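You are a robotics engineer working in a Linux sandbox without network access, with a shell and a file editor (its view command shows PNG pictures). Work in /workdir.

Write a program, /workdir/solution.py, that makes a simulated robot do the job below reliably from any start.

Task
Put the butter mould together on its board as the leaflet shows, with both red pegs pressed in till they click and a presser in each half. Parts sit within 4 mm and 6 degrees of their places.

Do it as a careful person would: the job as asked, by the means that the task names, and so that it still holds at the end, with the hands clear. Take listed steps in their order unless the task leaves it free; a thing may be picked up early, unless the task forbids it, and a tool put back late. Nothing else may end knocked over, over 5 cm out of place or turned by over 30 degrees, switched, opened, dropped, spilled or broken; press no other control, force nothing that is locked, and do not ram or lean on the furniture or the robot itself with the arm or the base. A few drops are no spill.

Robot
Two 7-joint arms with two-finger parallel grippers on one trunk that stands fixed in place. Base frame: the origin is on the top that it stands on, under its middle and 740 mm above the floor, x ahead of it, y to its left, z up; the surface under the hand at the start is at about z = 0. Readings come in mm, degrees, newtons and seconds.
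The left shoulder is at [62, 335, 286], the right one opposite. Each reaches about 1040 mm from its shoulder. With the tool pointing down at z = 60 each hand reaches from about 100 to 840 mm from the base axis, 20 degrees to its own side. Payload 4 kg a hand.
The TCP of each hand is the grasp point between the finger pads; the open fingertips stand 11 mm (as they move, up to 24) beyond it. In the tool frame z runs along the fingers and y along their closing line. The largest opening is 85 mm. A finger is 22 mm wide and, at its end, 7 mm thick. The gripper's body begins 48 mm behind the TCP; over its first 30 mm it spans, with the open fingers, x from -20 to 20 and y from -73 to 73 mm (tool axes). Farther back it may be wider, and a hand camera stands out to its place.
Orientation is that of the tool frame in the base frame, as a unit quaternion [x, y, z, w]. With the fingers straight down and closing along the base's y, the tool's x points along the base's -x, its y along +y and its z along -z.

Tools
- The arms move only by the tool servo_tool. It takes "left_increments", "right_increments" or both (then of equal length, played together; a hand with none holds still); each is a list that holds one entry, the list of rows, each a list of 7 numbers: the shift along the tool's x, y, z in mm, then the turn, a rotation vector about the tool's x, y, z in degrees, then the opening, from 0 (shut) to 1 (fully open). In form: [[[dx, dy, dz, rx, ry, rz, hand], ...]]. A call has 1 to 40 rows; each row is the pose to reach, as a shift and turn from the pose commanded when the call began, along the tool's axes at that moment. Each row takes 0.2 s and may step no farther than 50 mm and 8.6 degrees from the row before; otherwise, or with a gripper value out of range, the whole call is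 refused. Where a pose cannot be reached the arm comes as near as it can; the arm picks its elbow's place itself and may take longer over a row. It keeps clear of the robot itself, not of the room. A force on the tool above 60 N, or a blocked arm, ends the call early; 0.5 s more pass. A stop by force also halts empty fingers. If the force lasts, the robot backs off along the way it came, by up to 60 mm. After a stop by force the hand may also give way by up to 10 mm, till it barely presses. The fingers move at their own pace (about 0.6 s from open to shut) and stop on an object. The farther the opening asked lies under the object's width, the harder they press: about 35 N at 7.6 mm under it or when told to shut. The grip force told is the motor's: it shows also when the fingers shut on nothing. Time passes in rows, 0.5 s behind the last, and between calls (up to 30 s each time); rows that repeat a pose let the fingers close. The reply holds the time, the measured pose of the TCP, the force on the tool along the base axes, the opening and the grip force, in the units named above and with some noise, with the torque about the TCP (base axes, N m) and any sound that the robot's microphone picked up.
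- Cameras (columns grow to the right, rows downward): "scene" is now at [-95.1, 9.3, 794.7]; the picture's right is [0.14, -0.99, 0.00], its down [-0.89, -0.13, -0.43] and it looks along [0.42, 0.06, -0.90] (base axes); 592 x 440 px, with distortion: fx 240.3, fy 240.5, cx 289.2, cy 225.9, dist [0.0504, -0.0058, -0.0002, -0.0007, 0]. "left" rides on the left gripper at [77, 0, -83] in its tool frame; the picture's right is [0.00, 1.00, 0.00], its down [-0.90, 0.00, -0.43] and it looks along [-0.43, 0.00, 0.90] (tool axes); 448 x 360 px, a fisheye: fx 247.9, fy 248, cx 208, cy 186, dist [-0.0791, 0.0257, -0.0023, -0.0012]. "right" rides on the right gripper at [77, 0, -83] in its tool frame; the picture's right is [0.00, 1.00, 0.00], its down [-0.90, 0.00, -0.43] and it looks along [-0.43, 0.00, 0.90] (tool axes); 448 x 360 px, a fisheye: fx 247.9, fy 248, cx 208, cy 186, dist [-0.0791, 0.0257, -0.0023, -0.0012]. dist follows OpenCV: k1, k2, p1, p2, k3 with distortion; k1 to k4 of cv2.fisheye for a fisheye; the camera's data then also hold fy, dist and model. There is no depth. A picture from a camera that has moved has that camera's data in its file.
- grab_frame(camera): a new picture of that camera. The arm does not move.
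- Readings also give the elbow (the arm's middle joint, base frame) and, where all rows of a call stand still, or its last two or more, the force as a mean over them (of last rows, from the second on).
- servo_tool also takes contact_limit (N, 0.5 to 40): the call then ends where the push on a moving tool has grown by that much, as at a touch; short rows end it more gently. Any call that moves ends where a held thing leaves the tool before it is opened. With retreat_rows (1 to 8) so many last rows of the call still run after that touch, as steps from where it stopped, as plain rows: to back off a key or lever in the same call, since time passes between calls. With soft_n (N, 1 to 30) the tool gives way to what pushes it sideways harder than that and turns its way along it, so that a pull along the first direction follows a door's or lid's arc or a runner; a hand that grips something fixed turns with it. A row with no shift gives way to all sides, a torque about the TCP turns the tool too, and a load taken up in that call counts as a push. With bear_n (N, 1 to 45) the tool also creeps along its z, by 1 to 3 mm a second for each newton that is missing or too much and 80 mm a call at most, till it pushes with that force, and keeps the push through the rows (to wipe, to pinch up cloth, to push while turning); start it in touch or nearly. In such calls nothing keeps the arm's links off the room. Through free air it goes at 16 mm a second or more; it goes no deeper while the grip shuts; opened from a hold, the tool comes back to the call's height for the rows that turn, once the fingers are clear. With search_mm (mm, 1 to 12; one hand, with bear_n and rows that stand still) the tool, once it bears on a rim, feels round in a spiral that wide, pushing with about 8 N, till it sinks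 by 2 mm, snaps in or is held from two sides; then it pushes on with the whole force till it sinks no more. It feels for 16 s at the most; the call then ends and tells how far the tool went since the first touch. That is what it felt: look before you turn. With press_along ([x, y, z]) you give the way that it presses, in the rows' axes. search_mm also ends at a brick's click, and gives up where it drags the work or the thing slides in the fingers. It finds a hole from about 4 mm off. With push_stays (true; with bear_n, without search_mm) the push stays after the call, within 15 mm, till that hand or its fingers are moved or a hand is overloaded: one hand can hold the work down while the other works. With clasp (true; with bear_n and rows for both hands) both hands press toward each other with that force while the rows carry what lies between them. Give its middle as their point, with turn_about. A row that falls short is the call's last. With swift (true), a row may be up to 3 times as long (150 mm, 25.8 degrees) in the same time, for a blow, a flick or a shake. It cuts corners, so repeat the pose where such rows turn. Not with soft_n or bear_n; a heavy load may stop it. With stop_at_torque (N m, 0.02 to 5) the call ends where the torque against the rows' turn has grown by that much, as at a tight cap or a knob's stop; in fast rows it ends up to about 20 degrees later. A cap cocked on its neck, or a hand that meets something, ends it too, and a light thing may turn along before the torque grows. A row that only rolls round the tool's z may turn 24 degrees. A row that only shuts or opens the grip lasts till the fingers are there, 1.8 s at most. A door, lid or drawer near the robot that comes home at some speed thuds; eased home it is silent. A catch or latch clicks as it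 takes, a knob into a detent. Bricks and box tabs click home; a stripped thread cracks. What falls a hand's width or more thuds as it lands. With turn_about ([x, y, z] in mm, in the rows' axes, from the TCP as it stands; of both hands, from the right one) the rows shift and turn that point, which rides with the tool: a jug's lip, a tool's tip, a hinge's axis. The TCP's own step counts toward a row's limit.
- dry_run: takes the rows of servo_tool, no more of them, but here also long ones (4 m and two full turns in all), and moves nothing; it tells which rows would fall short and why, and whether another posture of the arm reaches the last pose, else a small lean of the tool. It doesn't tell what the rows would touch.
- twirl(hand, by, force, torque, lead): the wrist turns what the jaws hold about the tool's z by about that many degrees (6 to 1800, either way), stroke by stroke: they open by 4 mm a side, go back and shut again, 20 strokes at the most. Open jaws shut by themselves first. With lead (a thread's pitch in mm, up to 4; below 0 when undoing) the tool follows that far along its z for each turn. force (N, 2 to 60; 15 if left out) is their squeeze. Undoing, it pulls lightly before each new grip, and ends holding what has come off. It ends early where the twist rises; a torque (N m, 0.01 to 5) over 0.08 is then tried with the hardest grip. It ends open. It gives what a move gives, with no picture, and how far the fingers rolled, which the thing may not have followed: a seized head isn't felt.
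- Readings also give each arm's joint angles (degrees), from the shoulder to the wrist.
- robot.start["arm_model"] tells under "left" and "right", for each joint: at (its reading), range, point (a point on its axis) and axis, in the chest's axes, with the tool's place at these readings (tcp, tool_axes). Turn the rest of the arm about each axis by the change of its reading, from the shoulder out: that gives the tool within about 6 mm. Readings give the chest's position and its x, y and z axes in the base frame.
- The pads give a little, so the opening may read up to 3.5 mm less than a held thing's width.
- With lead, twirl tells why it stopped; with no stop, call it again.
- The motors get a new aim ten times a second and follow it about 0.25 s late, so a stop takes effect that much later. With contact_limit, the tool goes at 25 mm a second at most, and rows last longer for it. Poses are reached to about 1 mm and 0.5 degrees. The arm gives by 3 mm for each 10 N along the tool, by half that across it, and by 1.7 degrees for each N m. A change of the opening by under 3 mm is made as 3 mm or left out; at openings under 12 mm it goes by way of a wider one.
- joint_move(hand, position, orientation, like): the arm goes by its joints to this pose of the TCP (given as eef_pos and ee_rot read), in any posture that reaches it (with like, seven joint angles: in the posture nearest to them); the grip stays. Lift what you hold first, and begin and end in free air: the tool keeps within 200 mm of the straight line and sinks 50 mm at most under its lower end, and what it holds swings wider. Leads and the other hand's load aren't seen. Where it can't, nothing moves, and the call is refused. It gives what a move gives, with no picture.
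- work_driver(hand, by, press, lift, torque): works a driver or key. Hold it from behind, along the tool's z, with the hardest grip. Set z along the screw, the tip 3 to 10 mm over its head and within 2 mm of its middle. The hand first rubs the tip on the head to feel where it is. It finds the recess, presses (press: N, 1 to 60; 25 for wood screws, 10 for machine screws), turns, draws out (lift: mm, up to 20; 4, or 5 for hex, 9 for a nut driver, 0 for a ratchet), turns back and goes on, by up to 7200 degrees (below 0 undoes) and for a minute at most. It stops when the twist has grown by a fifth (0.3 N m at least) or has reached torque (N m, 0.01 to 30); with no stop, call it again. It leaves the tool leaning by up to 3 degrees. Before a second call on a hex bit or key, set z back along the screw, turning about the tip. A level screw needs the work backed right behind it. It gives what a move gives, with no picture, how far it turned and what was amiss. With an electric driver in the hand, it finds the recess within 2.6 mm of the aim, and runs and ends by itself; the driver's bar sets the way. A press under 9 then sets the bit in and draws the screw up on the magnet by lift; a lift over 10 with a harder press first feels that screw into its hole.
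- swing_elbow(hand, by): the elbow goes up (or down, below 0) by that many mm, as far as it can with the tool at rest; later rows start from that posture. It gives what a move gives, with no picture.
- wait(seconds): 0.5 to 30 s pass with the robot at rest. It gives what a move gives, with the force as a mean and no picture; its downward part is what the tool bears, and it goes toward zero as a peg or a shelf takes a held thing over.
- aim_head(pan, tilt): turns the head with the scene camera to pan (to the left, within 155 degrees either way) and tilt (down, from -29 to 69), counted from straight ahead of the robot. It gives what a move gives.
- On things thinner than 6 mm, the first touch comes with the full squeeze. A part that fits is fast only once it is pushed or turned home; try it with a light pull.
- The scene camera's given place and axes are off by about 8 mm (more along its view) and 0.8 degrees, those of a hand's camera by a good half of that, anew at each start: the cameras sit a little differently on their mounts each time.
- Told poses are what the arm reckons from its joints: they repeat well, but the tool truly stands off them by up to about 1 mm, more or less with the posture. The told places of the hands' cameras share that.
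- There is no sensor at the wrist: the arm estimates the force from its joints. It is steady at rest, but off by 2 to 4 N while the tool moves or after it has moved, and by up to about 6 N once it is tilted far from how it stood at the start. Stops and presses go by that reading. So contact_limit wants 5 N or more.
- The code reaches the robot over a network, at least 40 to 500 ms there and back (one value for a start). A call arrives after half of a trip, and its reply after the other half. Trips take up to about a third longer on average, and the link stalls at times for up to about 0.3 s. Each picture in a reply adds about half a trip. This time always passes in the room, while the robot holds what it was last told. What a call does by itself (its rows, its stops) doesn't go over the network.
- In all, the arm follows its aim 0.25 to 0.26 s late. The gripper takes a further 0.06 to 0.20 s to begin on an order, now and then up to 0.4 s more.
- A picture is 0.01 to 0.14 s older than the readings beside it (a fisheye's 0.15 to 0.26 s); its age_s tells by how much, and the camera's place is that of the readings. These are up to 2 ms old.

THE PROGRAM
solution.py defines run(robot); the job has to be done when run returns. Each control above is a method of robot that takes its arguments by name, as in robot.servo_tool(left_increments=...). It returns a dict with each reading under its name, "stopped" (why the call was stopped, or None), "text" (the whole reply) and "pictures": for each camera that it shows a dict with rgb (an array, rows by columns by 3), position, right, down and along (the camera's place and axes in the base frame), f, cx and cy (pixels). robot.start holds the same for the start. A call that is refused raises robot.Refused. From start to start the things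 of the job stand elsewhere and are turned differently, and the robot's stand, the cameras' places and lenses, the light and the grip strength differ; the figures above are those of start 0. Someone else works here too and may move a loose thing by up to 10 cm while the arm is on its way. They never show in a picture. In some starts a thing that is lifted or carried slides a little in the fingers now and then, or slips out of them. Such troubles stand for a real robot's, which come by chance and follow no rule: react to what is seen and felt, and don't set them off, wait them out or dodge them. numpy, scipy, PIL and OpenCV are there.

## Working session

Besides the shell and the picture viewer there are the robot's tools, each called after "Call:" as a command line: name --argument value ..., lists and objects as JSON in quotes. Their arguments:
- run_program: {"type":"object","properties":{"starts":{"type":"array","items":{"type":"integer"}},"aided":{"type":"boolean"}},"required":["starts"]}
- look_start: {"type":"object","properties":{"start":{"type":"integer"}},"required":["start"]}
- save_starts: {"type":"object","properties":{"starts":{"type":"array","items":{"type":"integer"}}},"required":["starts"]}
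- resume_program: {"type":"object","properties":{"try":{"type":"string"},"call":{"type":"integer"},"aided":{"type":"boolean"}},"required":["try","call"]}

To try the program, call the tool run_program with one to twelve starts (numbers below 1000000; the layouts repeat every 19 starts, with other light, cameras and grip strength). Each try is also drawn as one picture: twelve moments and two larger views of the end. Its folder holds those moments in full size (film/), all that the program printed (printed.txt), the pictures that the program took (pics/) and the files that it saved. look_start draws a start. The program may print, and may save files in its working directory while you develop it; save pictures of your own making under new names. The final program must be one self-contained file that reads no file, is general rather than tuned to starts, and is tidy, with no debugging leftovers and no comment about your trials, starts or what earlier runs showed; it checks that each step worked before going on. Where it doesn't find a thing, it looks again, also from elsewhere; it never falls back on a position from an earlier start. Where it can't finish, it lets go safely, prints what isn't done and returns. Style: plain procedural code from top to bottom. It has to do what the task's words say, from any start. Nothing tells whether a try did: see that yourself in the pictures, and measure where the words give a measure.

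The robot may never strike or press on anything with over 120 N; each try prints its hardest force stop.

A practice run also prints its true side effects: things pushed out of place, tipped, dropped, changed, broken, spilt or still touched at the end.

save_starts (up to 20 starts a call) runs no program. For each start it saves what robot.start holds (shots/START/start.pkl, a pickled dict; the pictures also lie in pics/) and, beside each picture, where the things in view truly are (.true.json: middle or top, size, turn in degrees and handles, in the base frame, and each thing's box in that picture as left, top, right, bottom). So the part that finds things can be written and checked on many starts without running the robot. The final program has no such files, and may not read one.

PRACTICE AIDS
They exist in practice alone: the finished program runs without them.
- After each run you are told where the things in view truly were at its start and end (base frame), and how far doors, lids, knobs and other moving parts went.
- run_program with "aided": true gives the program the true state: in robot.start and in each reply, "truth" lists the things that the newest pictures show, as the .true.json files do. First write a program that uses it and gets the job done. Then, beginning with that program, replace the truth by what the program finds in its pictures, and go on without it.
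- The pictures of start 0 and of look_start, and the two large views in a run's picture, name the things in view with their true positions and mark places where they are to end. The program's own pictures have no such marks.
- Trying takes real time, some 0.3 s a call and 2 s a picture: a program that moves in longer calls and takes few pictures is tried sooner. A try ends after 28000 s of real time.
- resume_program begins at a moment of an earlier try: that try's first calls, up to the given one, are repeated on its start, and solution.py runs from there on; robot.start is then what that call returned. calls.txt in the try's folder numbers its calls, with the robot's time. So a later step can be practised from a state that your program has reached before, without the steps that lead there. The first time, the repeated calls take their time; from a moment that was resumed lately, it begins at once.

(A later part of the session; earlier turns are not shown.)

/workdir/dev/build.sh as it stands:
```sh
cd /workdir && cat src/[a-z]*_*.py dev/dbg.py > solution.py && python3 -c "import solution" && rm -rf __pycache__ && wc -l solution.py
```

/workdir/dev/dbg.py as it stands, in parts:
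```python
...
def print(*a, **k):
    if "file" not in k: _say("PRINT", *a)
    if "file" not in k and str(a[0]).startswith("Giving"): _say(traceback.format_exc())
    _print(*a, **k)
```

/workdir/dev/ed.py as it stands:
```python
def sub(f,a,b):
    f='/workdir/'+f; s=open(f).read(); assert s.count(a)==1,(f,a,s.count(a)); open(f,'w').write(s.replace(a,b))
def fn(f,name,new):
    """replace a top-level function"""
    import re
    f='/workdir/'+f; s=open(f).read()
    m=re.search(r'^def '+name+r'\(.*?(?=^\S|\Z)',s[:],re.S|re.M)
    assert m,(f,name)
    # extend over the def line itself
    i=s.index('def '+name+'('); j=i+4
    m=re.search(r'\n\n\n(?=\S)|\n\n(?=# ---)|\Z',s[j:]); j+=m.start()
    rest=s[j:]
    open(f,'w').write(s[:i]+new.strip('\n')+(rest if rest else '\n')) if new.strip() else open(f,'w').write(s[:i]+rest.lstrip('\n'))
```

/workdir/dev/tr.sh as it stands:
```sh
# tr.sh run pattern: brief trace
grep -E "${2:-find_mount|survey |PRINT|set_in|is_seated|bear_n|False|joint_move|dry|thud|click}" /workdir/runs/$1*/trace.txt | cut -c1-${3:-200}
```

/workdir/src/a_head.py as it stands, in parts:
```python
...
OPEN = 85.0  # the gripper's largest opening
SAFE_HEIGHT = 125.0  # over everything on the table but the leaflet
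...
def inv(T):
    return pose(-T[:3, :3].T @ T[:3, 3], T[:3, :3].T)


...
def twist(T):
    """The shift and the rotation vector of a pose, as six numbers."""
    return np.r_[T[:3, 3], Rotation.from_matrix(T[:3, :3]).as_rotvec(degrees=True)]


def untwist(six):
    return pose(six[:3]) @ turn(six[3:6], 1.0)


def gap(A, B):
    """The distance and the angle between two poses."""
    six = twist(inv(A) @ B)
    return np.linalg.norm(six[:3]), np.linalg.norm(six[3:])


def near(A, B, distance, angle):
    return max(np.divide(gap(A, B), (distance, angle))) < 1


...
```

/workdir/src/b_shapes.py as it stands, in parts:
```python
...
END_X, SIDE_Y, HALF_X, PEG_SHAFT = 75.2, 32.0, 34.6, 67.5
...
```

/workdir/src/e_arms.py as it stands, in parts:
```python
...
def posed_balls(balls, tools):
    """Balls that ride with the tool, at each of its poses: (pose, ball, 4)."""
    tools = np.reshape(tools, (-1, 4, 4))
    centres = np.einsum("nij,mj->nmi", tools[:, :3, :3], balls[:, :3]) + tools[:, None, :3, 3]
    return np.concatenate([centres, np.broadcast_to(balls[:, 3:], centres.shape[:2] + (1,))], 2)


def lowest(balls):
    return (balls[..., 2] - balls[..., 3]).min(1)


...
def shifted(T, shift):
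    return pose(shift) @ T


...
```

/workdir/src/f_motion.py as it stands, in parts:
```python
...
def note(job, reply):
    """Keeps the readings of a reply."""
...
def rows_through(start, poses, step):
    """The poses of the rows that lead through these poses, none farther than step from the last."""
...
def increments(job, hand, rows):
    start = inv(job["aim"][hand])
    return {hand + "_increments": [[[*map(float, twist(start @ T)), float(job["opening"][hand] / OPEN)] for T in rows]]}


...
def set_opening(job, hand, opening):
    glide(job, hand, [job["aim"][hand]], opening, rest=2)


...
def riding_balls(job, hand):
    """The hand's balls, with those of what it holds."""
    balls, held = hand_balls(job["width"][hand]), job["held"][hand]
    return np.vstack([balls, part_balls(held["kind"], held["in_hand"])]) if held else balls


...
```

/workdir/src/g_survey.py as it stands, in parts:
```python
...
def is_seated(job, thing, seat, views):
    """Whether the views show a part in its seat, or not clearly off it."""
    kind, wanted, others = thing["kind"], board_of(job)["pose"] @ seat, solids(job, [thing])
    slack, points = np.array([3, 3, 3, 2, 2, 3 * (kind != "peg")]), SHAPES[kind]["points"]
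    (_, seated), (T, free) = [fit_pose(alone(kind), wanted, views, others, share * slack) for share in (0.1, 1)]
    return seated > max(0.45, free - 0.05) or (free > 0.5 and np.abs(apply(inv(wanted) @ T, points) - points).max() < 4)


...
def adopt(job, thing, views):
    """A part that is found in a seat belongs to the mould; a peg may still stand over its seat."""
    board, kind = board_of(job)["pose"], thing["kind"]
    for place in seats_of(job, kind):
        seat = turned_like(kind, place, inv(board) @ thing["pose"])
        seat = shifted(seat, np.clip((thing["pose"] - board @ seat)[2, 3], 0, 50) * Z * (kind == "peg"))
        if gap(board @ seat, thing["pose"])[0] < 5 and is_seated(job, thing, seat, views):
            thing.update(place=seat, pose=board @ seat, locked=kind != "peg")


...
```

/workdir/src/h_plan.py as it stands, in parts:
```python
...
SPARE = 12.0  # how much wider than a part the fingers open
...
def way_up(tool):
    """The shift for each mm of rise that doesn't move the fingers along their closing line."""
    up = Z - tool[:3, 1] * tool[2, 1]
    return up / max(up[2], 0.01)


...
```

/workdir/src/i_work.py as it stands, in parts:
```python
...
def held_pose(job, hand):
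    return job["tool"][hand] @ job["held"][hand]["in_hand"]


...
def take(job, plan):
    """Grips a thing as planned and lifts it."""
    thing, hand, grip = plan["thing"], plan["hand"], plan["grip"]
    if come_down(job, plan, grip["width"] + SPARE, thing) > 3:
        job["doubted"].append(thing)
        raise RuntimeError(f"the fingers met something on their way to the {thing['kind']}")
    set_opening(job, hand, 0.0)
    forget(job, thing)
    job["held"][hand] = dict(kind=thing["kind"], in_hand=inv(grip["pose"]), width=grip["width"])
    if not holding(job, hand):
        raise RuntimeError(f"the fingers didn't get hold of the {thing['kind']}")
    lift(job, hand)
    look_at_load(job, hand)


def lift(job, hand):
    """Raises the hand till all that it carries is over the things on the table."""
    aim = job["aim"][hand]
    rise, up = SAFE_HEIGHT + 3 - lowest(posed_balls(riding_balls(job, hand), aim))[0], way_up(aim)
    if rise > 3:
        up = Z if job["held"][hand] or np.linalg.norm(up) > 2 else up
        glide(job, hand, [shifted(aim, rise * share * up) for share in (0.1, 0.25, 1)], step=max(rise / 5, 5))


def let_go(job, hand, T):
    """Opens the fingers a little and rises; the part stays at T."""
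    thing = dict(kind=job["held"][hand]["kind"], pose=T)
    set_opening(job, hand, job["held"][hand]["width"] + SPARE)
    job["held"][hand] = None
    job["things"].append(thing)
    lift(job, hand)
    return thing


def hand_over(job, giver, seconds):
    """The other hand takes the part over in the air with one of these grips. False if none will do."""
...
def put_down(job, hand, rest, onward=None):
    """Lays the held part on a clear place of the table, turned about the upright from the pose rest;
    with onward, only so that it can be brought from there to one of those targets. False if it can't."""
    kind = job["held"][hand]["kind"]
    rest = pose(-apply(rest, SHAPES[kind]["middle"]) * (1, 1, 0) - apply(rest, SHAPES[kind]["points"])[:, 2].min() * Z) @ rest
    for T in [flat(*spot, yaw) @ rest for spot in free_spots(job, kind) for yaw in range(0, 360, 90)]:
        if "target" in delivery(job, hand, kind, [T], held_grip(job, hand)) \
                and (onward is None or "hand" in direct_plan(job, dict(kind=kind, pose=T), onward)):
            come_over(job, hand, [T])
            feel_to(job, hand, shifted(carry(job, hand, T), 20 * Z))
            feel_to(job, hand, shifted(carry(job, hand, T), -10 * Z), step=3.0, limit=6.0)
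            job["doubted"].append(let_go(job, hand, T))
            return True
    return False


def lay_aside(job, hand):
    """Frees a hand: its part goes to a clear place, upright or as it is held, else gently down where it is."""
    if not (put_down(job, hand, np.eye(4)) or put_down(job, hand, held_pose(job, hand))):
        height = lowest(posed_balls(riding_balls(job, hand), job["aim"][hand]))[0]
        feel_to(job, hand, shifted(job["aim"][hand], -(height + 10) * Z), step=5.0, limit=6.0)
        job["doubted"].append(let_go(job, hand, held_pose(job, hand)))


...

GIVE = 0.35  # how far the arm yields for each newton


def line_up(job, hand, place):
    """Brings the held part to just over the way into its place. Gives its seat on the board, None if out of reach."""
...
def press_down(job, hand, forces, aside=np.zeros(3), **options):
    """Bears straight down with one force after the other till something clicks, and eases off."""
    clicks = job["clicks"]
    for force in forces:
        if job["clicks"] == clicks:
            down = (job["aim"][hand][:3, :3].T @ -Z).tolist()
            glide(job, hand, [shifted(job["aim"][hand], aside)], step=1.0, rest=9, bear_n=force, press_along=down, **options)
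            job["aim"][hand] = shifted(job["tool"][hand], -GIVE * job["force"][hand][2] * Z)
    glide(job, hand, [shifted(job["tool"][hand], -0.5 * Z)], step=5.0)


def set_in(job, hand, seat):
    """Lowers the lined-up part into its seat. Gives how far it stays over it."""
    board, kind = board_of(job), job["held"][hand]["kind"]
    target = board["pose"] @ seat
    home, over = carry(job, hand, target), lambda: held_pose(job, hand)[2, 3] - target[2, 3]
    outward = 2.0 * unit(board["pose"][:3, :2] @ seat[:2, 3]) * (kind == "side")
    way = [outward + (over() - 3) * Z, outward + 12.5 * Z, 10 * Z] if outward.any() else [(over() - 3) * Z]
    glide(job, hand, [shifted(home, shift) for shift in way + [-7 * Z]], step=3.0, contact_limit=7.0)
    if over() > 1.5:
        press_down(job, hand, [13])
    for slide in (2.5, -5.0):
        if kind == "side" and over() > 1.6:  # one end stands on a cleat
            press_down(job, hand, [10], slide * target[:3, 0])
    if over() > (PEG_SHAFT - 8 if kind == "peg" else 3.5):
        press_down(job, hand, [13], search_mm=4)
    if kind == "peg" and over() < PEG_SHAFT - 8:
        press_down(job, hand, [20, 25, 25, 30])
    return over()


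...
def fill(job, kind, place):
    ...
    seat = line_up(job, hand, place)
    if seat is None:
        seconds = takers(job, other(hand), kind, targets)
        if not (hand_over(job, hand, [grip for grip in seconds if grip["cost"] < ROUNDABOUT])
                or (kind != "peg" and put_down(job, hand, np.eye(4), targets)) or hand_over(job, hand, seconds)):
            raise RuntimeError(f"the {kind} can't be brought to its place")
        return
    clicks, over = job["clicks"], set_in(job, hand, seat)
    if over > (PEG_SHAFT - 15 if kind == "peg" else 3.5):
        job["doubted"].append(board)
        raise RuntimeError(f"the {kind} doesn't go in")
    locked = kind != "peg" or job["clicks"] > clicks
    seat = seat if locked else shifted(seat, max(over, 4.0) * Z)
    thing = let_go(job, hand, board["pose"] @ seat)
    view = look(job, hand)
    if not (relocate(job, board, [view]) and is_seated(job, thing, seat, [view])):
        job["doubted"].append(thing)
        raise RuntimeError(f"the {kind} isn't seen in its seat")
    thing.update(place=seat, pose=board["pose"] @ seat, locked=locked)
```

Call:
run_program --starts '[0,1,3,4]' --aided true

```text
start 0: the program ran to its end; ended at 733 s after 405 calls; force stops 0; side effects: none; picture: runs/018_start0/film.png
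truly, at the start (base frame, mm): mould board middle [184.0, 118.0, 14.0], turned 82.0 degrees; carved plate middle [357.0, 173.0, 8.0], turned 123.0 degrees; long side board middle [429.0, -217.0, 36.0], turned -98.0 degrees; thick end board middle [354.0, 314.0, 28.0], turned -107.0 degrees; butter presser middle [158.0, -141.0, 34.0], turned 140.0 degrees; long side board middle [481.0, -224.0, 36.0], turned -98.0 degrees; thick end board middle [175.0, 372.0, 28.0], turned 98.0 degrees; butter presser middle [460.0, -399.0, 34.0], turned 17.0 degrees; thin divider middle [378.0, -209.0, 28.0], turned -98.0 degrees; locking peg middle [235.0, -348.0, 50.0], turned -87.0 degrees; locking peg middle [285.0, -345.0, 50.0], turned -87.0 degrees; cream crock middle [620.0, -420.0, 59.0], turned -90.0 degrees; leaflet middle [637.0, 24.0, 133.0], turned -89.0 degrees; draining rack middle [429.0, -217.0, 10.0], turned -98.0 degrees; peg block middle [260.0, -347.0, 23.0], turned -87.0 degrees
truly, at the end (base frame, mm): mould board middle [196.0, 184.0, 14.0], turned 118.0 degrees; long side board middle [167.0, 169.0, 48.0], turned 118.0 degrees; thick end board middle [231.0, 118.0, 48.0], turned -152.0 degrees; butter presser middle [179.0, 215.0, 69.0], turned 119.0 degrees; long side board middle [224.0, 200.0, 48.0], turned 119.0 degrees; thick end board middle [160.0, 250.0, 48.0], turned 28.0 degrees; butter presser middle [212.0, 153.0, 69.0], turned 118.0 degrees; thin divider middle [196.0, 185.0, 55.0], turned 28.0 degrees; locking peg middle [232.0, 118.0, 53.0], turned -179.0 degrees; locking peg middle [161.0, 250.0, 53.0], turned 8.0 degrees; peg block middle [260.0, -346.0, 23.0], turned -88.0 degrees; draining rack middle [429.0, -217.0, 10.0],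 turned -98.0 degrees; butter crock middle [620.0, 420.0, 59.0], turned -90.0 degrees; leaflet middle [637.0, 24.0, 133.0], turned -89.0 degrees
Trouble: the right arm didn't get there (it fell short).
Trouble: the right arm didn't get there (stopped in row 5 (right hand): the held thing left the tool; the commanded pose is now the measured one).
Trouble: the right arm didn't get there (it fell short).
Trouble: the right arm didn't get there (stopped in row 17 (right hand): the held thing left the tool; the commanded pose is now the measured one).
The mould is together.

start 1: the program ran to its end; ended at 643 s after 371 calls; force stops 0; side effects: none; picture: runs/018_start1/film.png
truly, at the start (base frame, mm): mould board middle [303.0, 385.0, 14.0], turned 173.0 degrees; carved plate middle [470.0, 160.0, 8.0], turned 62.0 degrees; long side board middle [173.0, 147.0, 36.0], turned -129.0 degrees; thick end board middle [632.0, 444.0, 28.0], turned 14.0 degrees; butter presser middle [40.0, 213.0, 34.0], turned -169.0 degrees; long side board middle [213.0, 114.0, 36.0], turned -129.0 degrees; thick end board middle [528.0, 266.0, 28.0], turned -33.0 degrees; butter presser middle [-11.0, -157.0, 34.0], turned -53.0 degrees; thin divider middle [132.0, 179.0, 28.0], turned -129.0 degrees; locking peg middle [138.0, -52.0, 50.0], turned -149.0 degrees; locking peg middle [164.0, -95.0, 50.0], turned -149.0 degrees; leaflet middle [584.0, -32.0, 133.0], turned -140.0 degrees; draining rack middle [173.0, 147.0, 10.0], turned -129.0 degrees; peg block middle [151.0, -73.0, 23.0], turned -149.0 degrees
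truly, at the end (base frame, mm): mould board middle [303.0, 385.0, 14.0], turned 173.0 degrees; long side board middle [300.0, 353.0, 48.0], turned -7.0 degrees; thick end board middle [378.0, 376.0, 48.0], turned 83.0 degrees; butter presser middle [270.0, 390.0, 69.0], turned 173.0 degrees; long side board middle [308.0, 417.0, 48.0], turned -7.0 degrees; thick end board middle [229.0, 394.0, 48.0], turned 83.0 degrees; butter presser middle [338.0, 381.0, 69.0], turned -7.0 degrees; thin divider middle [304.0, 385.0, 55.0], turned 83.0 degrees; locking peg middle [378.0, 376.0, 53.0], turned -36.0 degrees; locking peg middle [229.0, 395.0, 53.0], turned -33.0 degrees; peg block middle [152.0, -74.0, 23.0], turned -149.0 degrees; draining rack middle [172.0, 147.0, 10.0], turned -129.0 degrees; cream crock middle [212.0, -382.0, 59.0], turned -135.0 degrees; leaflet middle [584.0, -32.0, 133.0], turned -140.0 degrees
Trouble: the plate has been moved.
Trouble: the right arm didn't get there (it fell short).
The mould is together.

start 3: the program ran to its end; ended at 816 s after 428 calls; force stops 0; side effects: none; picture: runs/018_start3/film.png
truly, at the start (base frame, mm): mould board middle [226.0, 210.0, 14.0], turned -101.0 degrees; carved plate middle [394.0, 27.0, 8.0], turned 48.0 degrees; long side board middle [260.0, -229.0, 36.0], turned -59.0 degrees; thick end board middle [410.0, 247.0, 28.0], turned -20.0 degrees; butter presser middle [416.0, -229.0, 34.0], turned -12.0 degrees; long side board middle [305.0, -202.0, 36.0], turned -59.0 degrees; thick end board middle [249.0, 455.0, 28.0], turned -175.0 degrees; butter presser middle [215.0, -419.0, 34.0], turned -81.0 degrees; thin divider middle [216.0, -256.0, 28.0],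 turned -59.0 degrees; locking peg middle [281.0, -403.0, 50.0], turned -92.0 degrees; locking peg middle [331.0, -404.0, 50.0], turned -92.0 degrees; leaflet middle [581.0, 21.0, 133.0], turned -91.0 degrees; cream crock middle [570.0, -470.0, 59.0], turned -90.0 degrees; peg block middle [306.0, -404.0, 23.0], turned -92.0 degrees; draining rack middle [260.0, -229.0, 10.0], turned -59.0 degrees; butter crock middle [570.0, 370.0, 59.0], turned -90.0 degrees
truly, at the end (base frame, mm): mould board middle [232.0, 214.0, 14.0], turned -109.0 degrees; carved plate middle [232.0, 213.0, 28.0], turned 71.0 degrees; long side board middle [202.0, 224.0, 48.0], turned 71.0 degrees; thick end board middle [207.0, 143.0, 48.0], turned -20.0 degrees; butter presser middle [221.0, 181.0, 69.0], turned 71.0 degrees; long side board middle [262.0, 203.0, 48.0], turned 71.0 degrees; thick end board middle [256.0, 284.0, 48.0], turned 160.0 degrees; butter presser middle [244.0, 247.0, 69.0], turned -109.0 degrees; thin divider middle [232.0, 214.0, 55.0], turned 160.0 degrees; locking peg middle [256.0, 285.0, 53.0], turned -60.0 degrees; locking peg middle [207.0, 143.0, 53.0], turned -21.0 degrees; draining rack middle [260.0, -229.0, 10.0], turned -59.0 degrees; leaflet middle [581.0, 21.0, 133.0], turned -91.0 degrees
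Trouble: the right arm didn't get there (it fell short).
Trouble: the right arm didn't get there (stopped in row 6 (right hand): the held thing left the tool; the commanded pose is now the measured one).
Trouble: the right arm didn't get there (it fell short).
Trouble: the right arm didn't get there (stopped in row 6 (right hand): the held thing left the tool; the commanded pose is now the measured one).
Trouble: the right arm didn't get there (it fell short).
The mould is together.

start 4: the program ran to its end; ended at 751 s after 398 calls; force stops 0; side effects: none; picture: runs/018_start4/film.png
truly, at the start (base frame, mm): mould board middle [206.0, 155.0, 14.0], turned -80.0 degrees; carved plate middle [352.0, -31.0, 8.0], turned 101.0 degrees; long side board middle [205.0, -192.0, 36.0], turned -88.0 degrees; thick end board middle [334.0, 238.0, 28.0], turned -97.0 degrees; butter presser middle [315.0, -529.0, 34.0], turned 174.0 degrees; long side board middle [257.0, -190.0, 36.0], turned -88.0 degrees; thick end board middle [309.0, 432.0, 28.0], turned -44.0 degrees; butter presser middle [421.0, -296.0, 34.0], turned 120.0 degrees; thin divider middle [153.0, -194.0, 28.0], turned -88.0 degrees; locking peg middle [302.0, -431.0, 50.0], turned -63.0 degrees; locking peg middle [347.0, -409.0, 50.0], turned -63.0 degrees; leaflet middle [571.0, -23.0, 133.0], turned -92.0 degrees; cream crock middle [570.0, -470.0, 59.0], turned -90.0 degrees; peg block middle [324.0, -420.0, 23.0], turned -63.0 degrees; butter crock middle [570.0, 370.0, 59.0], turned -90.0 degrees
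truly, at the end (base frame, mm): mould board middle [206.0, 155.0, 14.0], turned -81.0 degrees; long side board middle [238.0, 161.0, 48.0], turned -80.0 degrees; thick end board middle [194.0, 229.0, 48.0], turned 10.0 degrees; butter presser middle [213.0, 123.0, 69.0], turned -80.0 degrees; long side board middle [175.0, 151.0, 48.0], turned -80.0 degrees; thick end board middle [219.0, 81.0, 48.0], turned -170.0 degrees; butter presser middle [201.0, 190.0, 69.0], turned -79.0 degrees; thin divider middle [207.0, 156.0, 55.0], turned -170.0 degrees; locking peg middle [194.0, 229.0, 54.0], turned 0.0 degrees; locking peg middle [219.0, 81.0, 54.0], turned 31.0 degrees; draining rack middle [205.0, -192.0, 10.0], turned -88.0 degrees; peg block middle [324.0, -420.0, 23.0], turned -63.0 degrees; leaflet middle [571.0, -23.0, 133.0], turned -92.0 degrees
Trouble: the right arm didn't get there (stopped in row 6 (right hand): the held thing left the tool; the commanded pose is now the measured one).
Trouble: the left arm didn't get there (stopped in row 5 (left hand): the held thing left the tool; the commanded pose is now the measured one).
The mould is together.
```

```bash
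cd /workdir; sh dev/tr.sh 018_start0 "PRINT|set_in|is_seated.*False|bear_n|joint_move|dry|thud|find_fallen|relocate board.*(False|s\)$)|_plan|text" 150 | awk '/relocate board/{k=int($5)" "int($8); if(k==p)next; p=k} {print}' | cut -c1-150 | head -90
```

```text
[36] direct_plan plate right tilt 0 cost 26 w51.0 at [ 0.   0.  23.1] (0.8s)
[52] relocate board True [184.1 118.4   1.3  81.    0. ] q[0.93] (0.1s)
[57] set_in over 0.5 (5.0s)
[60] direct_plan side right tilt 0 cost 0 w12.0 at [-18.    0.   50.2] (0.1s)
[60] direct_plan side right tilt 0 cost 0 w12.0 at [-18.    0.   50.2] (0.0s)
[83] set_in over 0.8 (5.5s)
[86] direct_plan side right tilt 0 cost 0 w12.0 at [-18.    0.   50.2] (0.1s)
[111] set_in over 0.2 (5.8s)
[114] direct_plan end left tilt 38 cost 74 w22.0 at [ 7.3 -0.  54.6] (0.1s)
[114] direct_plan end left tilt 0 cost 3 w22.0 at [ 0.   0.  52.9] (0.0s)
[139] set_in over -0.4 (10.5s)
[142] direct_plan end left tilt 38 cost 73 w22.0 at [ 7.3 -0.  54.6] (0.1s)
[149] joint_move left {'hand': 'left'} STOP:  pos [174.3 378.3 186.4] F [-0.5 -1.3 -0.9] w 34.3 []
[165] joint_move left {'hand': 'left'} STOP:  pos [203.  193.1 186.4] F [ 1.2 -0.3 -1.2] w 22.0 []
[171] set_in over 0.7 (9.7s)
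[174] direct_plan divider right tilt 0 cost 10 w10.0 at [ 0.   0.  41.2] (0.1s)
[195] set_in over -0.6 (8.1s)
[198] direct_plan peg right tilt 14 cost 21 w18.0 at [ 2.9 -0.  96.5] (4.4s)
[198] direct_plan peg left tilt 14 cost 21 w18.0 at [ 0.   2.9 96.5] (1.9s)
[222] servo_tool left {'bear_n': 13} STOP:  pos [175.8  41.6 137. ] F [-0.2 -1.2 11.7] w 18.0 []
[224] servo_tool left {'bear_n': 20} STOP:  pos [175.9  41.2 125.1] F [-0.4 -0.6 12. ] w 18.0 []
[225] servo_tool left {'bear_n': 25} STOP:  pos [175.8  41.5 105. ] F [-0.8  0.4 20. ] w 18.0 ['heard: snap']
[226] set_in over 0.2 (37.5s)
[229] direct_plan peg right tilt 14 cost 21 w18.0 at [ 2.9 -0.  96.5] (3.3s)
[251] servo_tool right {'bear_n': 13} STOP:  pos [196.4 197.  137.9] F [-0.5  0.5 13.4] w 18.0 []
[253] servo_tool right {'bear_n': 20} STOP:  pos [196.3 197.7 128.8] F [ 0.4 -0.3 13. ] w 18.0 []
[254] servo_tool right {'bear_n': 25} STOP:  pos [197.  197.4 108. ] F [-0.9 -3.4 21.3] w 17.6 []
[255] servo_tool right {'bear_n': 25} STOP:  pos [196.5 197.3 105.9] F [-0.8 -4.1 25. ] w 17.6 []
[256] servo_tool right {'bear_n': 30} STOP:  pos [196.5 197.1 101.8] F [-1.8 -6.4 30.5] w 17.2 []
[257] set_in over -4.4 (58.4s)
[259] PRINT Trouble: the right arm didn't get there (it fell short).
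[260] direct_plan peg right tilt 0 cost 16 w18.0 at [ 0.   0.  94.6] (3.7s)
[273] servo_tool right {} STOP: stopped in row 5 (right hand): the held thing left the tool; pos [204.9 190.7 225.6] F [-0.6  0.9  0.6] w 0.0 ['heard:
[273] PRINT Trouble: the right arm didn't get there (stopped in row 5 (right hand): the held thing left the tool; the commanded pose is now the measur
[291] relocate board True [195.8 184.6   0.1 118.5   0.1] q[0.4, 0.86, 0.51, 0.55, 0.38] (3.0s)
[291] find_fallen peg True []  [159.9 250.7  54.9  -0.   -0.    1. ] seated (6.2s)
[305] servo_tool right {'bear_n': 20} STOP:  pos [159.5 254.8 122.8] F [-0.8 -4.8 19.3] w 0.0 ['heard: snap']
[307] PRINT Trouble: the right arm didn't get there (it fell short).
[308] direct_plan presser right tilt 0 cost 3 w24.0 at [ 0.   0.  70.8] (0.0s)
[308] direct_plan presser left tilt 14 cost 12 w24.0 at [-2.9  0.  72.7] (0.4s)
[323] servo_tool right {} STOP: stopped in row 17 (right hand): the held thing left the tool pos [376.3  26.1 198.3] F [-0.1  0.8 -1.3] w 0.0 ['heard:
[323] PRINT Trouble: the right arm didn't get there (stopped in row 17 (right hand): the held thing left the tool; the commanded pose is now the measu
[339] find_fallen presser True [0.86, 0.85, 0.82, 0.82]  [407.2  -9.3  33.8   0.   -0.    1. ]  (9.2s)
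[339] direct_plan presser left tilt 14 cost 12 w24.0 at [-2.9  0.  72.7] (0.6s)
[339] direct_plan presser right tilt 0 cost 3 w24.0 at [ 0.   0.  70.8] (0.1s)
[358] set_in over -0.3 (8.3s)
[361] direct_plan presser right tilt 14 cost 15 w24.0 at [ 2.  -2.  72.7] (0.7s)
[384] set_in over 1.4 (8.5s)
[405] PRINT The mould is together.
```

```bash
cd /workdir && grep -E "^\[(24[4-9]|25[0-9]|26[0-9]|27[0-3]|29[2-9]|30[0-8])\]" runs/018_start0/trace.txt | cut -c1-210; sed -n '255,262p;304,309p' runs/018_start0/calls.txt | cut -c1-400
```

```text
[245] pic 65 right outer/look_at_load/look
[245] look_at_load w18.0 [-20.8   0.8 -94.6   0.2  14.   -0. ] q[0.69, 0.72, 0.75] (0.9s)
[245] relocate board True [184.7 118.7   0.6  81.5   0. ] q[0.81] (0.1s)
[245]    off [-0.2  0.8 33.2 -0.   0.1  0.5]
[247] pic 66 right outer/look_at_load/look
[247] look_at_load w18.0 [-20.8   0.8 -94.6   0.2  14.   -0. ] q[0.71, 0.71, 0.79] (0.8s)
[247] relocate board True [184.8 118.4   0.5  81.5   0. ] q[0.77] (0.1s)
[247]    off [-0.   0.  14.4 -0.1  0.1  0. ]
[249] pic 67 right outer/look_at_load/look
[249] look_at_load w18.0 [-20.7   0.9 -94.6   0.1  13.9  -0. ] q[0.76, 0.75, 0.77] (0.8s)
[249] relocate board True [184.8 118.2   0.9  81.4   0. ] q[0.77] (0.1s)
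[249]    off [ 0.2  0.1 75.3 -0.1  0.1  0.1]
[250] servo_tool right {'contact_limit': 7.0} STOP: stopped in row 16 (right hand): the force on the tool change pos [196.1 195.7 143.1] F [-0.2  1.2 -3.9] w 18.0 []
[251] servo_tool right {'bear_n': 13} STOP:  pos [196.4 197.  137.9] F [-0.5  0.5 13.4] w 18.0 []
[253] servo_tool right {'bear_n': 20} STOP:  pos [196.3 197.7 128.8] F [ 0.4 -0.3 13. ] w 18.0 []
[254] servo_tool right {'bear_n': 25} STOP:  pos [197.  197.4 108. ] F [-0.9 -3.4 21.3] w 17.6 []
[255] servo_tool right {'bear_n': 25} STOP:  pos [196.5 197.3 105.9] F [-0.8 -4.1 25. ] w 17.6 []
[256] servo_tool right {'bear_n': 30} STOP:  pos [196.5 197.1 101.8] F [-1.8 -6.4 30.5] w 17.2 []
[257] set_in over -4.4 (58.4s)
[259] PRINT Trouble: the right arm didn't get there (it fell short).
[260] direct_plan peg right tilt 0 cost 16 w18.0 at [ 0.   0.  94.6] (3.7s)
[263] pic 68 right take/come_down/look
[263] relocate peg True [195.5 193.6  13.4  81.4   0. ] q[0.71] (0.1s)
[266] pic 69 right take/come_down/look
[266] relocate peg True [195.3 193.8  13.9  81.4   0.1] q[0.87] (0.1s)
[271] pic 70 right outer/look_at_load/look
[271] look_at_load w20.0 [ 30.1  -0.1 -89.   19.  -19.3 -88.5] q[0.38, 0.39, 0.39, 0.48, 0.48, 0.49] (1.4s)
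[273] servo_tool right {} STOP: stopped in row 5 (right hand): the held thing left the tool; pos [204.9 190.7 225.6] F [-0.6  0.9  0.6] w 0.0 ['heard: thud, thud']
[273] PRINT Trouble: the right arm didn't get there (stopped in row 5 (right hand): the held thing left the tool; the commanded pose is now the measured one).
[298] pic 75 right press_peg/come_down/look
[298] relocate board True [196.  184.1  -0.  118.1   0. ] q[0.78] (0.1s)
[301] pic 76 right press_peg/come_down/look
[301] relocate board True [195.9 184.1   0.4 118.1   0.1] q[0.84] (0.1s)
[305] servo_tool right {'bear_n': 20} STOP:  pos [159.5 254.8 122.8] F [-0.8 -4.8 19.3] w 0.0 ['heard: snap']
[307] PRINT Trouble: the right arm didn't get there (it fell short).
[308] direct_plan presser right tilt 0 cost 3 w24.0 at [ 0.   0.  70.8] (0.0s)
[308] direct_plan presser left tilt 14 cost 12 w24.0 at [-2.9  0.  72.7] (0.4s)
255 479.8 s servo_tool
256 482.4 s servo_tool
257 483.8 s servo_tool
258 485.6 s servo_tool
259 487.6 s servo_tool
260 488.9 s servo_tool
261 492.9 s dry_run
262 497.7 s servo_tool
304 568.4 s servo_tool
305 571.0 s servo_tool
306 572.2 s servo_tool
307 574.1 s servo_tool
308 575.5 s servo_tool
309 576.1 s dry_run
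```

```bash
cd /workdir && for r in 1 3 4; do echo "== $r"; sh dev/tr.sh 018_start$r "PRINT|set_in|is_seated.*False|bear_n|dry|thud|find_fallen|text|left the tool" 170 | sed 's/servo_tool //; s/; the commanded.*//' | cut -c1-160; done
```

```text
== 1
[44] PRINT Trouble: the plate has been moved.
[66] set_in over -0.5 (5.2s)
[90] set_in over 0.5 (5.8s)
[112] set_in over 0.3 (5.7s)
[134] set_in over 0.3 (11.3s)
[157] left {'bear_n': 13} STOP:  pos [229.8 396.7  82.7] F [ 0.6  3.2 14. ] w 22.0 []
[158] set_in over 2.3 (22.0s)
[189] right {'bear_n': 13} STOP:  pos [304.9 383.5  78.3] F [-2.2 -7.7 12.8] w 10.1 []
[190] set_in over 2.4 (18.4s)
[192] PRINT Trouble: the right arm didn't get there (it fell short).
[214] set_in over -0.1 (9.4s)
[243] left {'bear_n': 13} STOP:  pos [377.8 376.5 135.7] F [ 0.3  1.6 12.9] w 18.0 []
[245] left {'bear_n': 20} STOP:  pos [378.  376.6 122.9] F [-0.2  0.4 13.8] w 18.0 []
[246] left {'bear_n': 25} STOP:  pos [377.6 376.2 102.3] F [-1.2 -1.  20.2] w 18.0 ['heard: snap']
[247] set_in over 1.1 (38.7s)
[276] left {'bear_n': 13} STOP:  pos [234.4 396.4 138.8] F [-1.1  0.7 12.7] w 18.0 []
[278] left {'bear_n': 20} STOP:  pos [235.2 396.9 134.9] F [ 0.4  0.3 18.2] w 18.0 []
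[279] left {'bear_n': 25} STOP:  pos [235.  397.  122.6] F [ 1.9  0.9 13.6] w 18.0 []
[280] left {'bear_n': 25} STOP:  pos [234.9 397.  104.7] F [-1.1  1.7 12.8] w 18.0 []
[281] left {'bear_n': 30} STOP:  pos [234.7 396.8 102.4] F [-1.1  0.8 31. ] w 18.0 []
[282] set_in over -3.5 (58.5s)
[295] left {'bear_n': 20} STOP:  pos [227.2 392.5 122.7] F [-2.  -0.3 19.1] w 0.0 ['heard: snap']
[321] left {'bear_n': 13} STOP:  pos [338.3 380.9 106.1] F [-1.2  0.7 12.5] w 23.8 []
[322] set_in over 1.7 (23.7s)
[350] set_in over 1.0 (10.0s)
[371] PRINT The mould is together.
== 3
[66] set_in over -0.1 (4.6s)
[88] set_in over -0.0 (6.3s)
[116] set_in over -0.3 (6.2s)
[142] set_in over 0.7 (9.5s)
[166] set_in over 0.1 (10.8s)
[196] set_in over -0.4 (7.6s)
[224] right {'bear_n': 13} STOP:  pos [211.7 137.7 134.8] F [-2.3 -3.9 12.7] w 17.9 []
[226] right {'bear_n': 20} STOP:  pos [212.2 137.8 125.7] F [-2.7 -1.5 14.1] w 17.9 []
[227] right {'bear_n': 25} STOP:  pos [212.2 137.2 104.3] F [-3.1 -5.7 18.5] w 17.9 []
[228] right {'bear_n': 25} STOP:  pos [212.3 137.3 100.2] F [-3.5 -7.4 24.8] w 17.9 []
[229] right {'bear_n': 30} STOP:  pos [212.3 137.4 100.2] F [-4.4 -9.1 30.5] w 17.9 []
[230] set_in over -2.9 (55.1s)
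[232] PRINT Trouble: the right arm didn't get there (it fell short).
[245] right {} STOP: stopped in row 6 (right hand): the held thing left the tool; pos [211.9 137.  220.6] F [-1.1 -1.6  0.6] w 0.0 []
[245] PRINT Trouble: the right arm didn't get there (stopped in row 6 (right hand): the held thing left the tool
[265] find_fallen peg True []  [199.2 101.6  59.4  -0.    0.    1. ] seated (6.7s)
[275] left {'bear_n': 20} STOP:  pos [199.9 101.6 120.9] F [-1.4 -1.2 19.4] w 0.0 ['heard: snap']
[306] right {'bear_n': 13} STOP:  pos [244.3 247.6 132.1] F [-3.9 -4.1 12.1] w 17.9 []
[308] right {'bear_n': 20} STOP:  pos [243.8 247.  111.8] F [-1.5 -4.3 12.5] w 17.9 []
[309] right {'bear_n': 25} STOP:  pos [243.6 246.9 101.8] F [ -3.9 -10.1  24.4] w 17.9 []
[310] right {'bear_n': 25} STOP:  pos [243.6 247.  101.8] F [-3.  -9.8 24.8] w 17.9 []
[311] right {'bear_n': 30} STOP:  pos [243.6 247.1 101.6] F [ -3.8 -11.4  29.2] w 17.9 []
[312] set_in over -1.9 (60.5s)
[314] PRINT Trouble: the right arm didn't get there (it fell short).
[325] right {} STOP: stopped in row 6 (right hand): the held thing left the tool; pos [240.1 247.1 219.6] F [-2.  -2.2  1.2] w 0.0 []
[325] PRINT Trouble: the right arm didn't get there (stopped in row 6 (right hand): the held thing left the tool
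[343] find_fallen peg True []  [255.9 284.   54.9  -0.   -0.    1. ] seated (8.6s)
[355] right {'bear_n': 20} STOP:  pos [257.4 285.7 121. ] F [-3.6 -6.5 19.8] w 0.0 ['heard: snap']
[357] PRINT Trouble: the right arm didn't get there (it fell short).
[380] right {'bear_n': 13} STOP:  pos [220.9 179.9 106.1] F [-2.8 -4.  12.3] w 24.1 []
[381] set_in over 1.8 (26.7s)
[407] set_in over 1.4 (9.3s)
[428] PRINT The mould is together.
== 4
[64] set_in over 0.0 (5.2s)
[90] set_in over 1.2 (4.9s)
[114] set_in over 0.2 (6.4s)
[129] right {} STOP: stopped in row 6 (right hand): the held thing left the tool; pos [332.1 238.4 177.3] F [ 0.8 -0.6 -0.6] w 0.0 []
[129] PRINT Trouble: the right arm didn't get there (stopped in row 6 (right hand): the held thing left the tool
[147] find_fallen end True [0.88, 0.86, 0.86, 0.85]  [315.1 253.2  11.6   0.    1.   -0. ]  (8.6s)
[168] set_in over -0.3 (10.6s)
[183] left {} STOP: stopped in row 5 (left hand): the held thing left the tool;  pos [322.8 300.9 111.6] F [1.2 1.1 1.4] w 0.0 []
[183] PRINT Trouble: the left arm didn't get there (stopped in row 5 (left hand): the held thing left the tool
[200] find_fallen end True [0.88, 0.87, 0.84, 0.84]  [316.2 252.9  11.   -0.    1.   -0.1]  (8.3s)
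[233] set_in over -0.2 (12.1s)
[262] set_in over -1.0 (10.2s)
[287] right {'bear_n': 13} STOP:  pos [218.9  83.4 133.7] F [-0.8  0.  13. ] w 17.9 []
[289] right {'bear_n': 20} STOP:  pos [218.7  82.8 114.9] F [-1.3  0.7 11.2] w 17.7 []
[290] right {'bear_n': 25} STOP:  pos [218.2  82.8 100.2] F [-2.  -4.5 26.6] w 17.7 ['heard: snap']
[291] set_in over -2.0 (40.1s)
[319] right {'bear_n': 13} STOP:  pos [193.  230.7 135.1] F [-0.4 -0.5 13. ] w 17.9 []
[321] right {'bear_n': 20} STOP:  pos [194.1 232.  133.4] F [ 0.1 -2.  19.4] w 17.9 []
[322] right {'bear_n': 25} STOP:  pos [193.9 230.2 102.1] F [-0.7 -4.2 15. ] w 17.7 ['heard: snap']
[323] set_in over 0.0 (37.0s)
[348] right {'bear_n': 13} STOP:  pos [212.4 119.7 106.3] F [-0.8 -3.9 13.2] w 23.7 []
[350] right {'bear_n': 13, 'search_mm': 4} STOP:  pos [211.2 122.7 105.4] F [-3.6 -5.1  7.5] w 23.1 []
[350]    text: ["right joints allow a turn about the tool's z of: [250.0, -190.0]", 'the right tool went since the first touch: [-1.2, 2.9, -1.0]']
[351] set_in over 3.3 (105.2s)
[377] set_in over 1.3 (9.6s)
[398] PRINT The mould is together.
```

```bash
cd /workdir && grep -E "^\[(18[5-9]|19[0-3])\]" runs/018_start1/trace.txt | cut -c1-170; cat > solution.py <<'EOF'
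import numpy as np
from scipy.spatial.transform import Rotation as R
np.set_printoptions(precision=2, suppress=True)
def run(robot):
    s = robot.start; h = "right"
    p0, R0 = np.array(s[h+"_eef_pos"]), R.from_quat(s[h+"_ee_rot"])
    def show(n, r):
        print(n, "dp", np.array(r[h+"_eef_pos"]) - p0, "drot", (R.from_quat(r[h+"_ee_rot"]) * R0.inv()).as_rotvec(degrees=True), "F", r[h+"_ft_force"], "M", r[h+"_moment"], "w", r[h+"_width"], r["stopped"])
    show("start", s); print(R0.as_matrix(), s[h+"_joint angles"], s["text"])
    r = robot.servo_tool(right_increments=[[[0,0,0,0,0,0,0]]*10], bear_n=13); show("bear", r); print(r["text"])
    show("hold", robot.servo_tool(right_increments=[[[0,0,0,0,0,0,0]]*3]))
    show("up4", robot.servo_tool(right_increments=[[[0,0,-4,0,0,0,0]]*3]))
    show("open", robot.servo_tool(right_increments=[[[0,0,0,0,0,0,.26]]*3]))
    show("up30", robot.servo_tool(right_increments=[[[0,0,-15,0,0,0,.26]]+[[0,0,-30,0,0,0,.26]]*3]))
    show("up30", robot.servo_tool(right_increments=[[[0,0,-15,0,0,0,.26]]+[[0,0,-30,0,0,0,.26]]*3]))
EOF
```

```text
[185] pic 54 right outer/look_at_load/look
[185] look_at_load w10.1 [  4.4  -0.1 -39.9   0.2 -11.2   0. ] q[0.64, 0.65, 0.77] (1.0s)
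[185] relocate board True [305.  385.1   1.5 173.    0.1] q[0.84] (0.2s)
[185]    off [-2.   0.3  5.7 -0.3  3.8 -0.7]
[187] pic 55 right outer/look_at_load/look
[187] look_at_load w10.1 [  4.6  -0.1 -39.9   0.2 -11.2  -0. ] q[0.78, 0.78, 0.79] (0.9s)
[187] relocate board True [304.8 385.    1.  173.    0.1] q[0.86] (0.2s)
[187]    off [ 1.   0.3 46.4 -0.  -0.1 -0.1]
[188] servo_tool right {'contact_limit': 7.0} STOP: stopped in row 19 (right hand): the force on the tool change pos [304.1 382.8  79.9] F [-0.5 -2.4 -0.7] w 10.1 []
[189] servo_tool right {'bear_n': 13} STOP:  pos [304.9 383.5  78.3] F [-2.2 -7.7 12.8] w 10.1 []
[190] set_in over 2.4 (18.4s)
[192] PRINT Trouble: the right arm didn't get there (it fell short).
[193] direct_plan divider left tilt 14 cost 18 w10.0 at [-2.9  0.  43.1] (0.2s)
```

Call:
resume_program --try "018_start1" --call 188

```text
start 1: the program ran to its end; ended at 358 s after 6 calls; force stops 0; side effects: none; picture: runs/019_start1/film.png
truly, at the start (base frame, mm): mould board middle [303.0, 385.0, 14.0], turned 173.0 degrees; carved plate middle [470.0, 160.0, 8.0], turned 62.0 degrees; long side board middle [173.0, 147.0, 36.0], turned -129.0 degrees; thick end board middle [632.0, 444.0, 28.0], turned 14.0 degrees; butter presser middle [40.0, 213.0, 34.0], turned -169.0 degrees; long side board middle [213.0, 114.0, 36.0], turned -129.0 degrees; thick end board middle [528.0, 266.0, 28.0], turned -33.0 degrees; butter presser middle [-11.0, -157.0, 34.0], turned -53.0 degrees; thin divider middle [132.0, 179.0, 28.0], turned -129.0 degrees; locking peg middle [138.0, -52.0, 50.0], turned -149.0 degrees; locking peg middle [164.0, -95.0, 50.0], turned -149.0 degrees; leaflet middle [584.0, -32.0,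 133.0], turned -140.0 degrees; draining rack middle [173.0, 147.0, 10.0], turned -129.0 degrees; peg block middle [151.0, -73.0, 23.0], turned -149.0 degrees
truly, at the end (base frame, mm): mould board middle [303.0, 385.0, 14.0], turned 173.0 degrees; carved plate middle [304.0, 385.0, 28.0], turned 173.0 degrees; long side board middle [300.0, 354.0, 48.0], turned -7.0 degrees; thick end board middle [379.0, 376.0, 48.0], turned 83.0 degrees; butter presser middle [40.0, 213.0, 34.0], turned -169.0 degrees; long side board middle [308.0, 417.0, 48.0], turned -7.0 degrees; thick end board middle [230.0, 395.0, 48.0], turned 83.0 degrees; butter presser middle [-11.0, -157.0, 34.0], turned -53.0 degrees; thin divider middle [304.0, 386.0, 55.0], turned 83.0 degrees; locking peg middle [138.0, -52.0, 50.0], turned -149.0 degrees; locking peg middle [164.0, -95.0, 50.0], turned -149.0 degrees; draining rack middle [172.0, 147.0, 10.0], turned -129.0 degrees
0.12  0.2 ]
 [ 0.2  -0.   -0.98]] [73.5, 66.7, 13.4, 36.3, -16.3, 67.0, 18.7] time_s: 347.9
left_eef_pos: [214.0, 513.6, 300.9]
left_ee_rot: [0.906, 0.423, 0.001, 0.002]
left_ft_force: [0.4, 0.0, 0.7]
left_moment: [0.01, 0.07, -0.09]
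left_width: 34.6
left_grasp_force: 0.1
left_joint angles: [-11.5, -11.2, 31.9, 116.2, 6.0, 73.4, -8.8]
left_elbow: [-18.0, 320.8, 699.2]
right_eef_pos: [304.1, 382.4, 79.9]
right_ee_rot: [0.745, 0.659, 0.074, -0.066]
right_ft_force: [-0.5, -2.4, -0.7]
right_moment: [0.21, -0.1, -0.13]
right_width: 10.1
right_grasp_force: 35.7
right_joint angles: [73.5, 66.7, 13.4, 36.3, -16.3, 67.0, 18.7]
right_elbow: [174.9, 40.0, 451.2]
right joints allow a turn about the tool's z of: [200.0, -170.0]
chest position: [-0.1, 0.0, 285.9]
chest axes: [[1.0, 0.0, 0.0], [0.0, 1.0, 0.0], [0.0, 0.0, 1.0]]
head pan, tilt: [15.8, 65.0]
stopped in row 19 (right hand): the force on the tool changed by as much as was asked; the commanded pose now lies on the row's line, as far along as the tool got
bear dp [ 0.9  2.4 -0.5] drot [0.49 0.08 0.5 ] F [-2.3, -9.3, 11.8] M [0.35, -0.07, -0.11] w 10.1 None
time_s: 350.4
left_eef_pos: [214.0, 513.5, 301.0]
left_ee_rot: [0.906, 0.423, 0.002, 0.001]
left_ft_force: [0.5, 0.0, 0.6]
left_mean force: [0.37, 0.0, 0.67]
left_moment: [0.01, 0.07, -0.09]
left_width: 34.6
left_grasp_force: 0.0
left_joint angles: [-11.5, -11.2, 31.9, 116.2, 6.0, 73.4, -8.8]
left_elbow: [-18.0, 320.8, 699.2]
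right_eef_pos: [305.0, 384.8, 79.4]
right_ee_rot: [0.742, 0.662, 0.076, -0.07]
right_ft_force: [-2.3, -9.3, 11.8]
right_mean force: [-2.04, -8.07, 9.82]
right_moment: [0.35, -0.07, -0.11]
right_width: 10.1
right_grasp_force: 35.9
right_joint angles: [73.2, 66.9, 13.0, 36.1, -16.4, 66.6, 19.2]
right_elbow: [177.0, 39.1, 450.1]
right joints allow a turn about the tool's z of: [200.0, -170.0]
chest position: [-0.1, 0.0, 285.9]
chest axes: [[1.0, 0.0, 0.0001], [0.0, 1.0, 0.0002], [-0.0001, -0.0002, 1.0]]
head pan, tilt: [15.8, 65.0]
hold dp [ 0.9  2.4 -0.5] drot [0.49 0.08 0.5 ] F [-2.5, -9.4, 11.9] M [0.35, -0.1, -0.13] w 10.1 None
up4 dp [ 0.9  2.3 -0.6] drot [0.49 0.08 0.5 ] F [-1.5, -5.0, 6.6] M [0.43, -0.11, -0.13] w 10.1 None
open dp [ 0.9  2.2 -0.7] drot [0.65 0.09 0.34] F [0.0, -2.8, -2.0] M [0.2, -0.09, -0.05] w 21.6 None
up30 dp [ 0.2 -5.2 21.4] drot [-0.33  0.15  0.35] F [0.5, -0.8, -0.2] M [0.03, 0.02, -0.13] w 21.6 None
up30 dp [ -0.9 -11.3  51. ] drot [-0.33  0.15  0.35] F [-1.6, -0.3, -2.9] M [-0.07, -0.33, -0.17] w 22.0 None
```

```bash
cd /workdir && cat > /tmp/e4.py <<'EOF'
exec(open('/workdir/dev/ed.py').read())
fn('src/f_motion.py','glide','''
def glide(job, hand, poses, opening=None, step=40.0, rest=1, leeway=5.0, **options):
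    """Moves the tool through the poses. Gives why it was stopped, or None. Without servo options it
    is a fault to be stopped, or to end more than the leeway off."""
    if opening is not None:
        job["opening"][hand] = float(np.clip(opening, 0, OPEN))
    rows = rows_through(job["aim"][hand], poses, step)
    rows += rows[-1:] * rest
    while rows:
        count = next((k for k, T in enumerate(rows[:40]) if gap(job["aim"][hand], T)[1] > 150), 40)
        reply = note(job, job["robot"].servo_tool(**increments(job, hand, rows[:count]), **options))
        aim, tool, rows = rows[:count][-1], job["tool"][hand], rows[count:]
        astray = reply["stopped"] or not near(aim, tool, 5, 3) and "it fell short"
        job["aim"][hand] = aim @ untwist(twist(inv(aim) @ tool) * (1.0 if astray else 0.0 if options else 0.35))
        if not options and (reply["stopped"] or not near(aim, tool, leeway, 0.6 * leeway)):
            raise RuntimeError(f"the {hand} arm didn't get there ({astray})")
        if astray:
            return astray
    return None
''')
fn('src/i_work.py','lift','''
def lift(job, hand):
    """Raises the hand till all that it carries is over the things on the table. After a press it takes two moves."""
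    for _ in range(2):
        aim = job["aim"][hand]
        rise, up = SAFE_HEIGHT + 3 - lowest(posed_balls(riding_balls(job, hand), aim))[0], way_up(aim)
        if rise > 3:
            up = Z if job["held"][hand] or np.linalg.norm(up) > 2 else up
            glide(job, hand, [shifted(aim, rise * share * up) for share in (0.1, 0.25, 1)], step=max(rise / 5, 5), leeway=30.0)
''')
fn('src/i_work.py','let_go','''
def let_go(job, hand, T):
    """Opens the fingers a little and rises. The part should stay at T, which is in doubt till it is seen."""
    thing, width = dict(kind=job["held"][hand]["kind"], pose=T), job["held"][hand]["width"]
    job["held"][hand] = None
    job["things"].append(thing)
    job["doubted"].append(thing)
    set_opening(job, hand, width + SPARE)
    lift(job, hand)
    return thing
''')
sub('src/f_motion.py','glide(job, hand, [job["aim"][hand]], opening, rest=2)','glide(job, hand, [job["aim"][hand]], opening, rest=2, leeway=30.0)')
sub('src/i_work.py','''            job["doubted"].append(let_go(job, hand, T))''','''            let_go(job, hand, T)''')
sub('src/i_work.py','''        job["doubted"].append(let_go(job, hand, held_pose(job, hand)))''','''        let_go(job, hand, held_pose(job, hand))''')
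sub('src/i_work.py','''        job["doubted"].append(thing)
        raise RuntimeError(f"the {kind} isn't seen in its seat")
''','''        raise RuntimeError(f"the {kind} isn't seen in its seat")
    job["doubted"].pop()
''')
sub('src/i_work.py','-0.5 * Z)], step=5.0)','-0.5 * Z)], step=5.0, leeway=30.0)')
sub('src/i_work.py','''if over() > (PEG_SHAFT - 8 if kind == "peg" else 3.5):''','''if over() > STUCK[kind]:''')
sub('src/i_work.py','''if kind == "peg" and over() < PEG_SHAFT - 8:''','''if kind == "peg" and over() < STUCK[kind]:''')
sub('src/i_work.py','''if over > (PEG_SHAFT - 15 if kind == "peg" else 3.5):''','''if over > STUCK[kind]:''')
sub('src/i_work.py','''GIVE = 0.35  # how far the arm yields for each newton
''','''GIVE = 0.35  # how far the arm yields for each newton
# A part that stays more than this over its seat stands on something.
STUCK = {"plate": 4.5, "side": 3.5, "end": 4.5, "divider": 4.5, "peg": PEG_SHAFT - 12, "presser": 5.0}
''')
sub('src/g_survey.py','''np.clip((thing["pose"] - board @ seat)[2, 3], 0, 50)''','''np.clip((thing["pose"] - board @ seat)[2, 3], 0, 52)''')
sub('src/g_survey.py','''if gap(board @ seat, thing["pose"])[0] < 5 and is_seated(job, thing, seat, views):''','''if near(board @ seat, thing["pose"], 6, 20) and (kind == "peg" or is_seated(job, thing, seat, views)):''')
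EOF
python3 /tmp/e4.py; sh dev/build.sh; grep -n "def fill" -A45 src/i_work.py | tail -20
```

```text
1993 solution.py
271-        take(job, plan)
272-    seat = line_up(job, hand, place)
273-    if seat is None:
274-        seconds = takers(job, other(hand), kind, targets)
275-        if not (hand_over(job, hand, [grip for grip in seconds if grip["cost"] < ROUNDABOUT])
276-                or (kind != "peg" and put_down(job, hand, np.eye(4), targets)) or hand_over(job, hand, seconds)):
277-            raise RuntimeError(f"the {kind} can't be brought to its place")
278-        return
279-    clicks, over = job["clicks"], set_in(job, hand, seat)
280-    if over > STUCK[kind]:
281-        job["doubted"].append(board)
282-        raise RuntimeError(f"the {kind} doesn't go in")
283-    locked = kind != "peg" or job["clicks"] > clicks
284-    seat = seat if locked else shifted(seat, max(over, 4.0) * Z)
285-    thing = let_go(job, hand, board["pose"] @ seat)
286-    view = look(job, hand)
287-    if not (relocate(job, board, [view]) and is_seated(job, thing, seat, [view])):
288-        raise RuntimeError(f"the {kind} isn't seen in its seat")
289-    job["doubted"].pop()
290-    thing.update(place=seat, pose=board["pose"] @ seat, locked=locked)
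```

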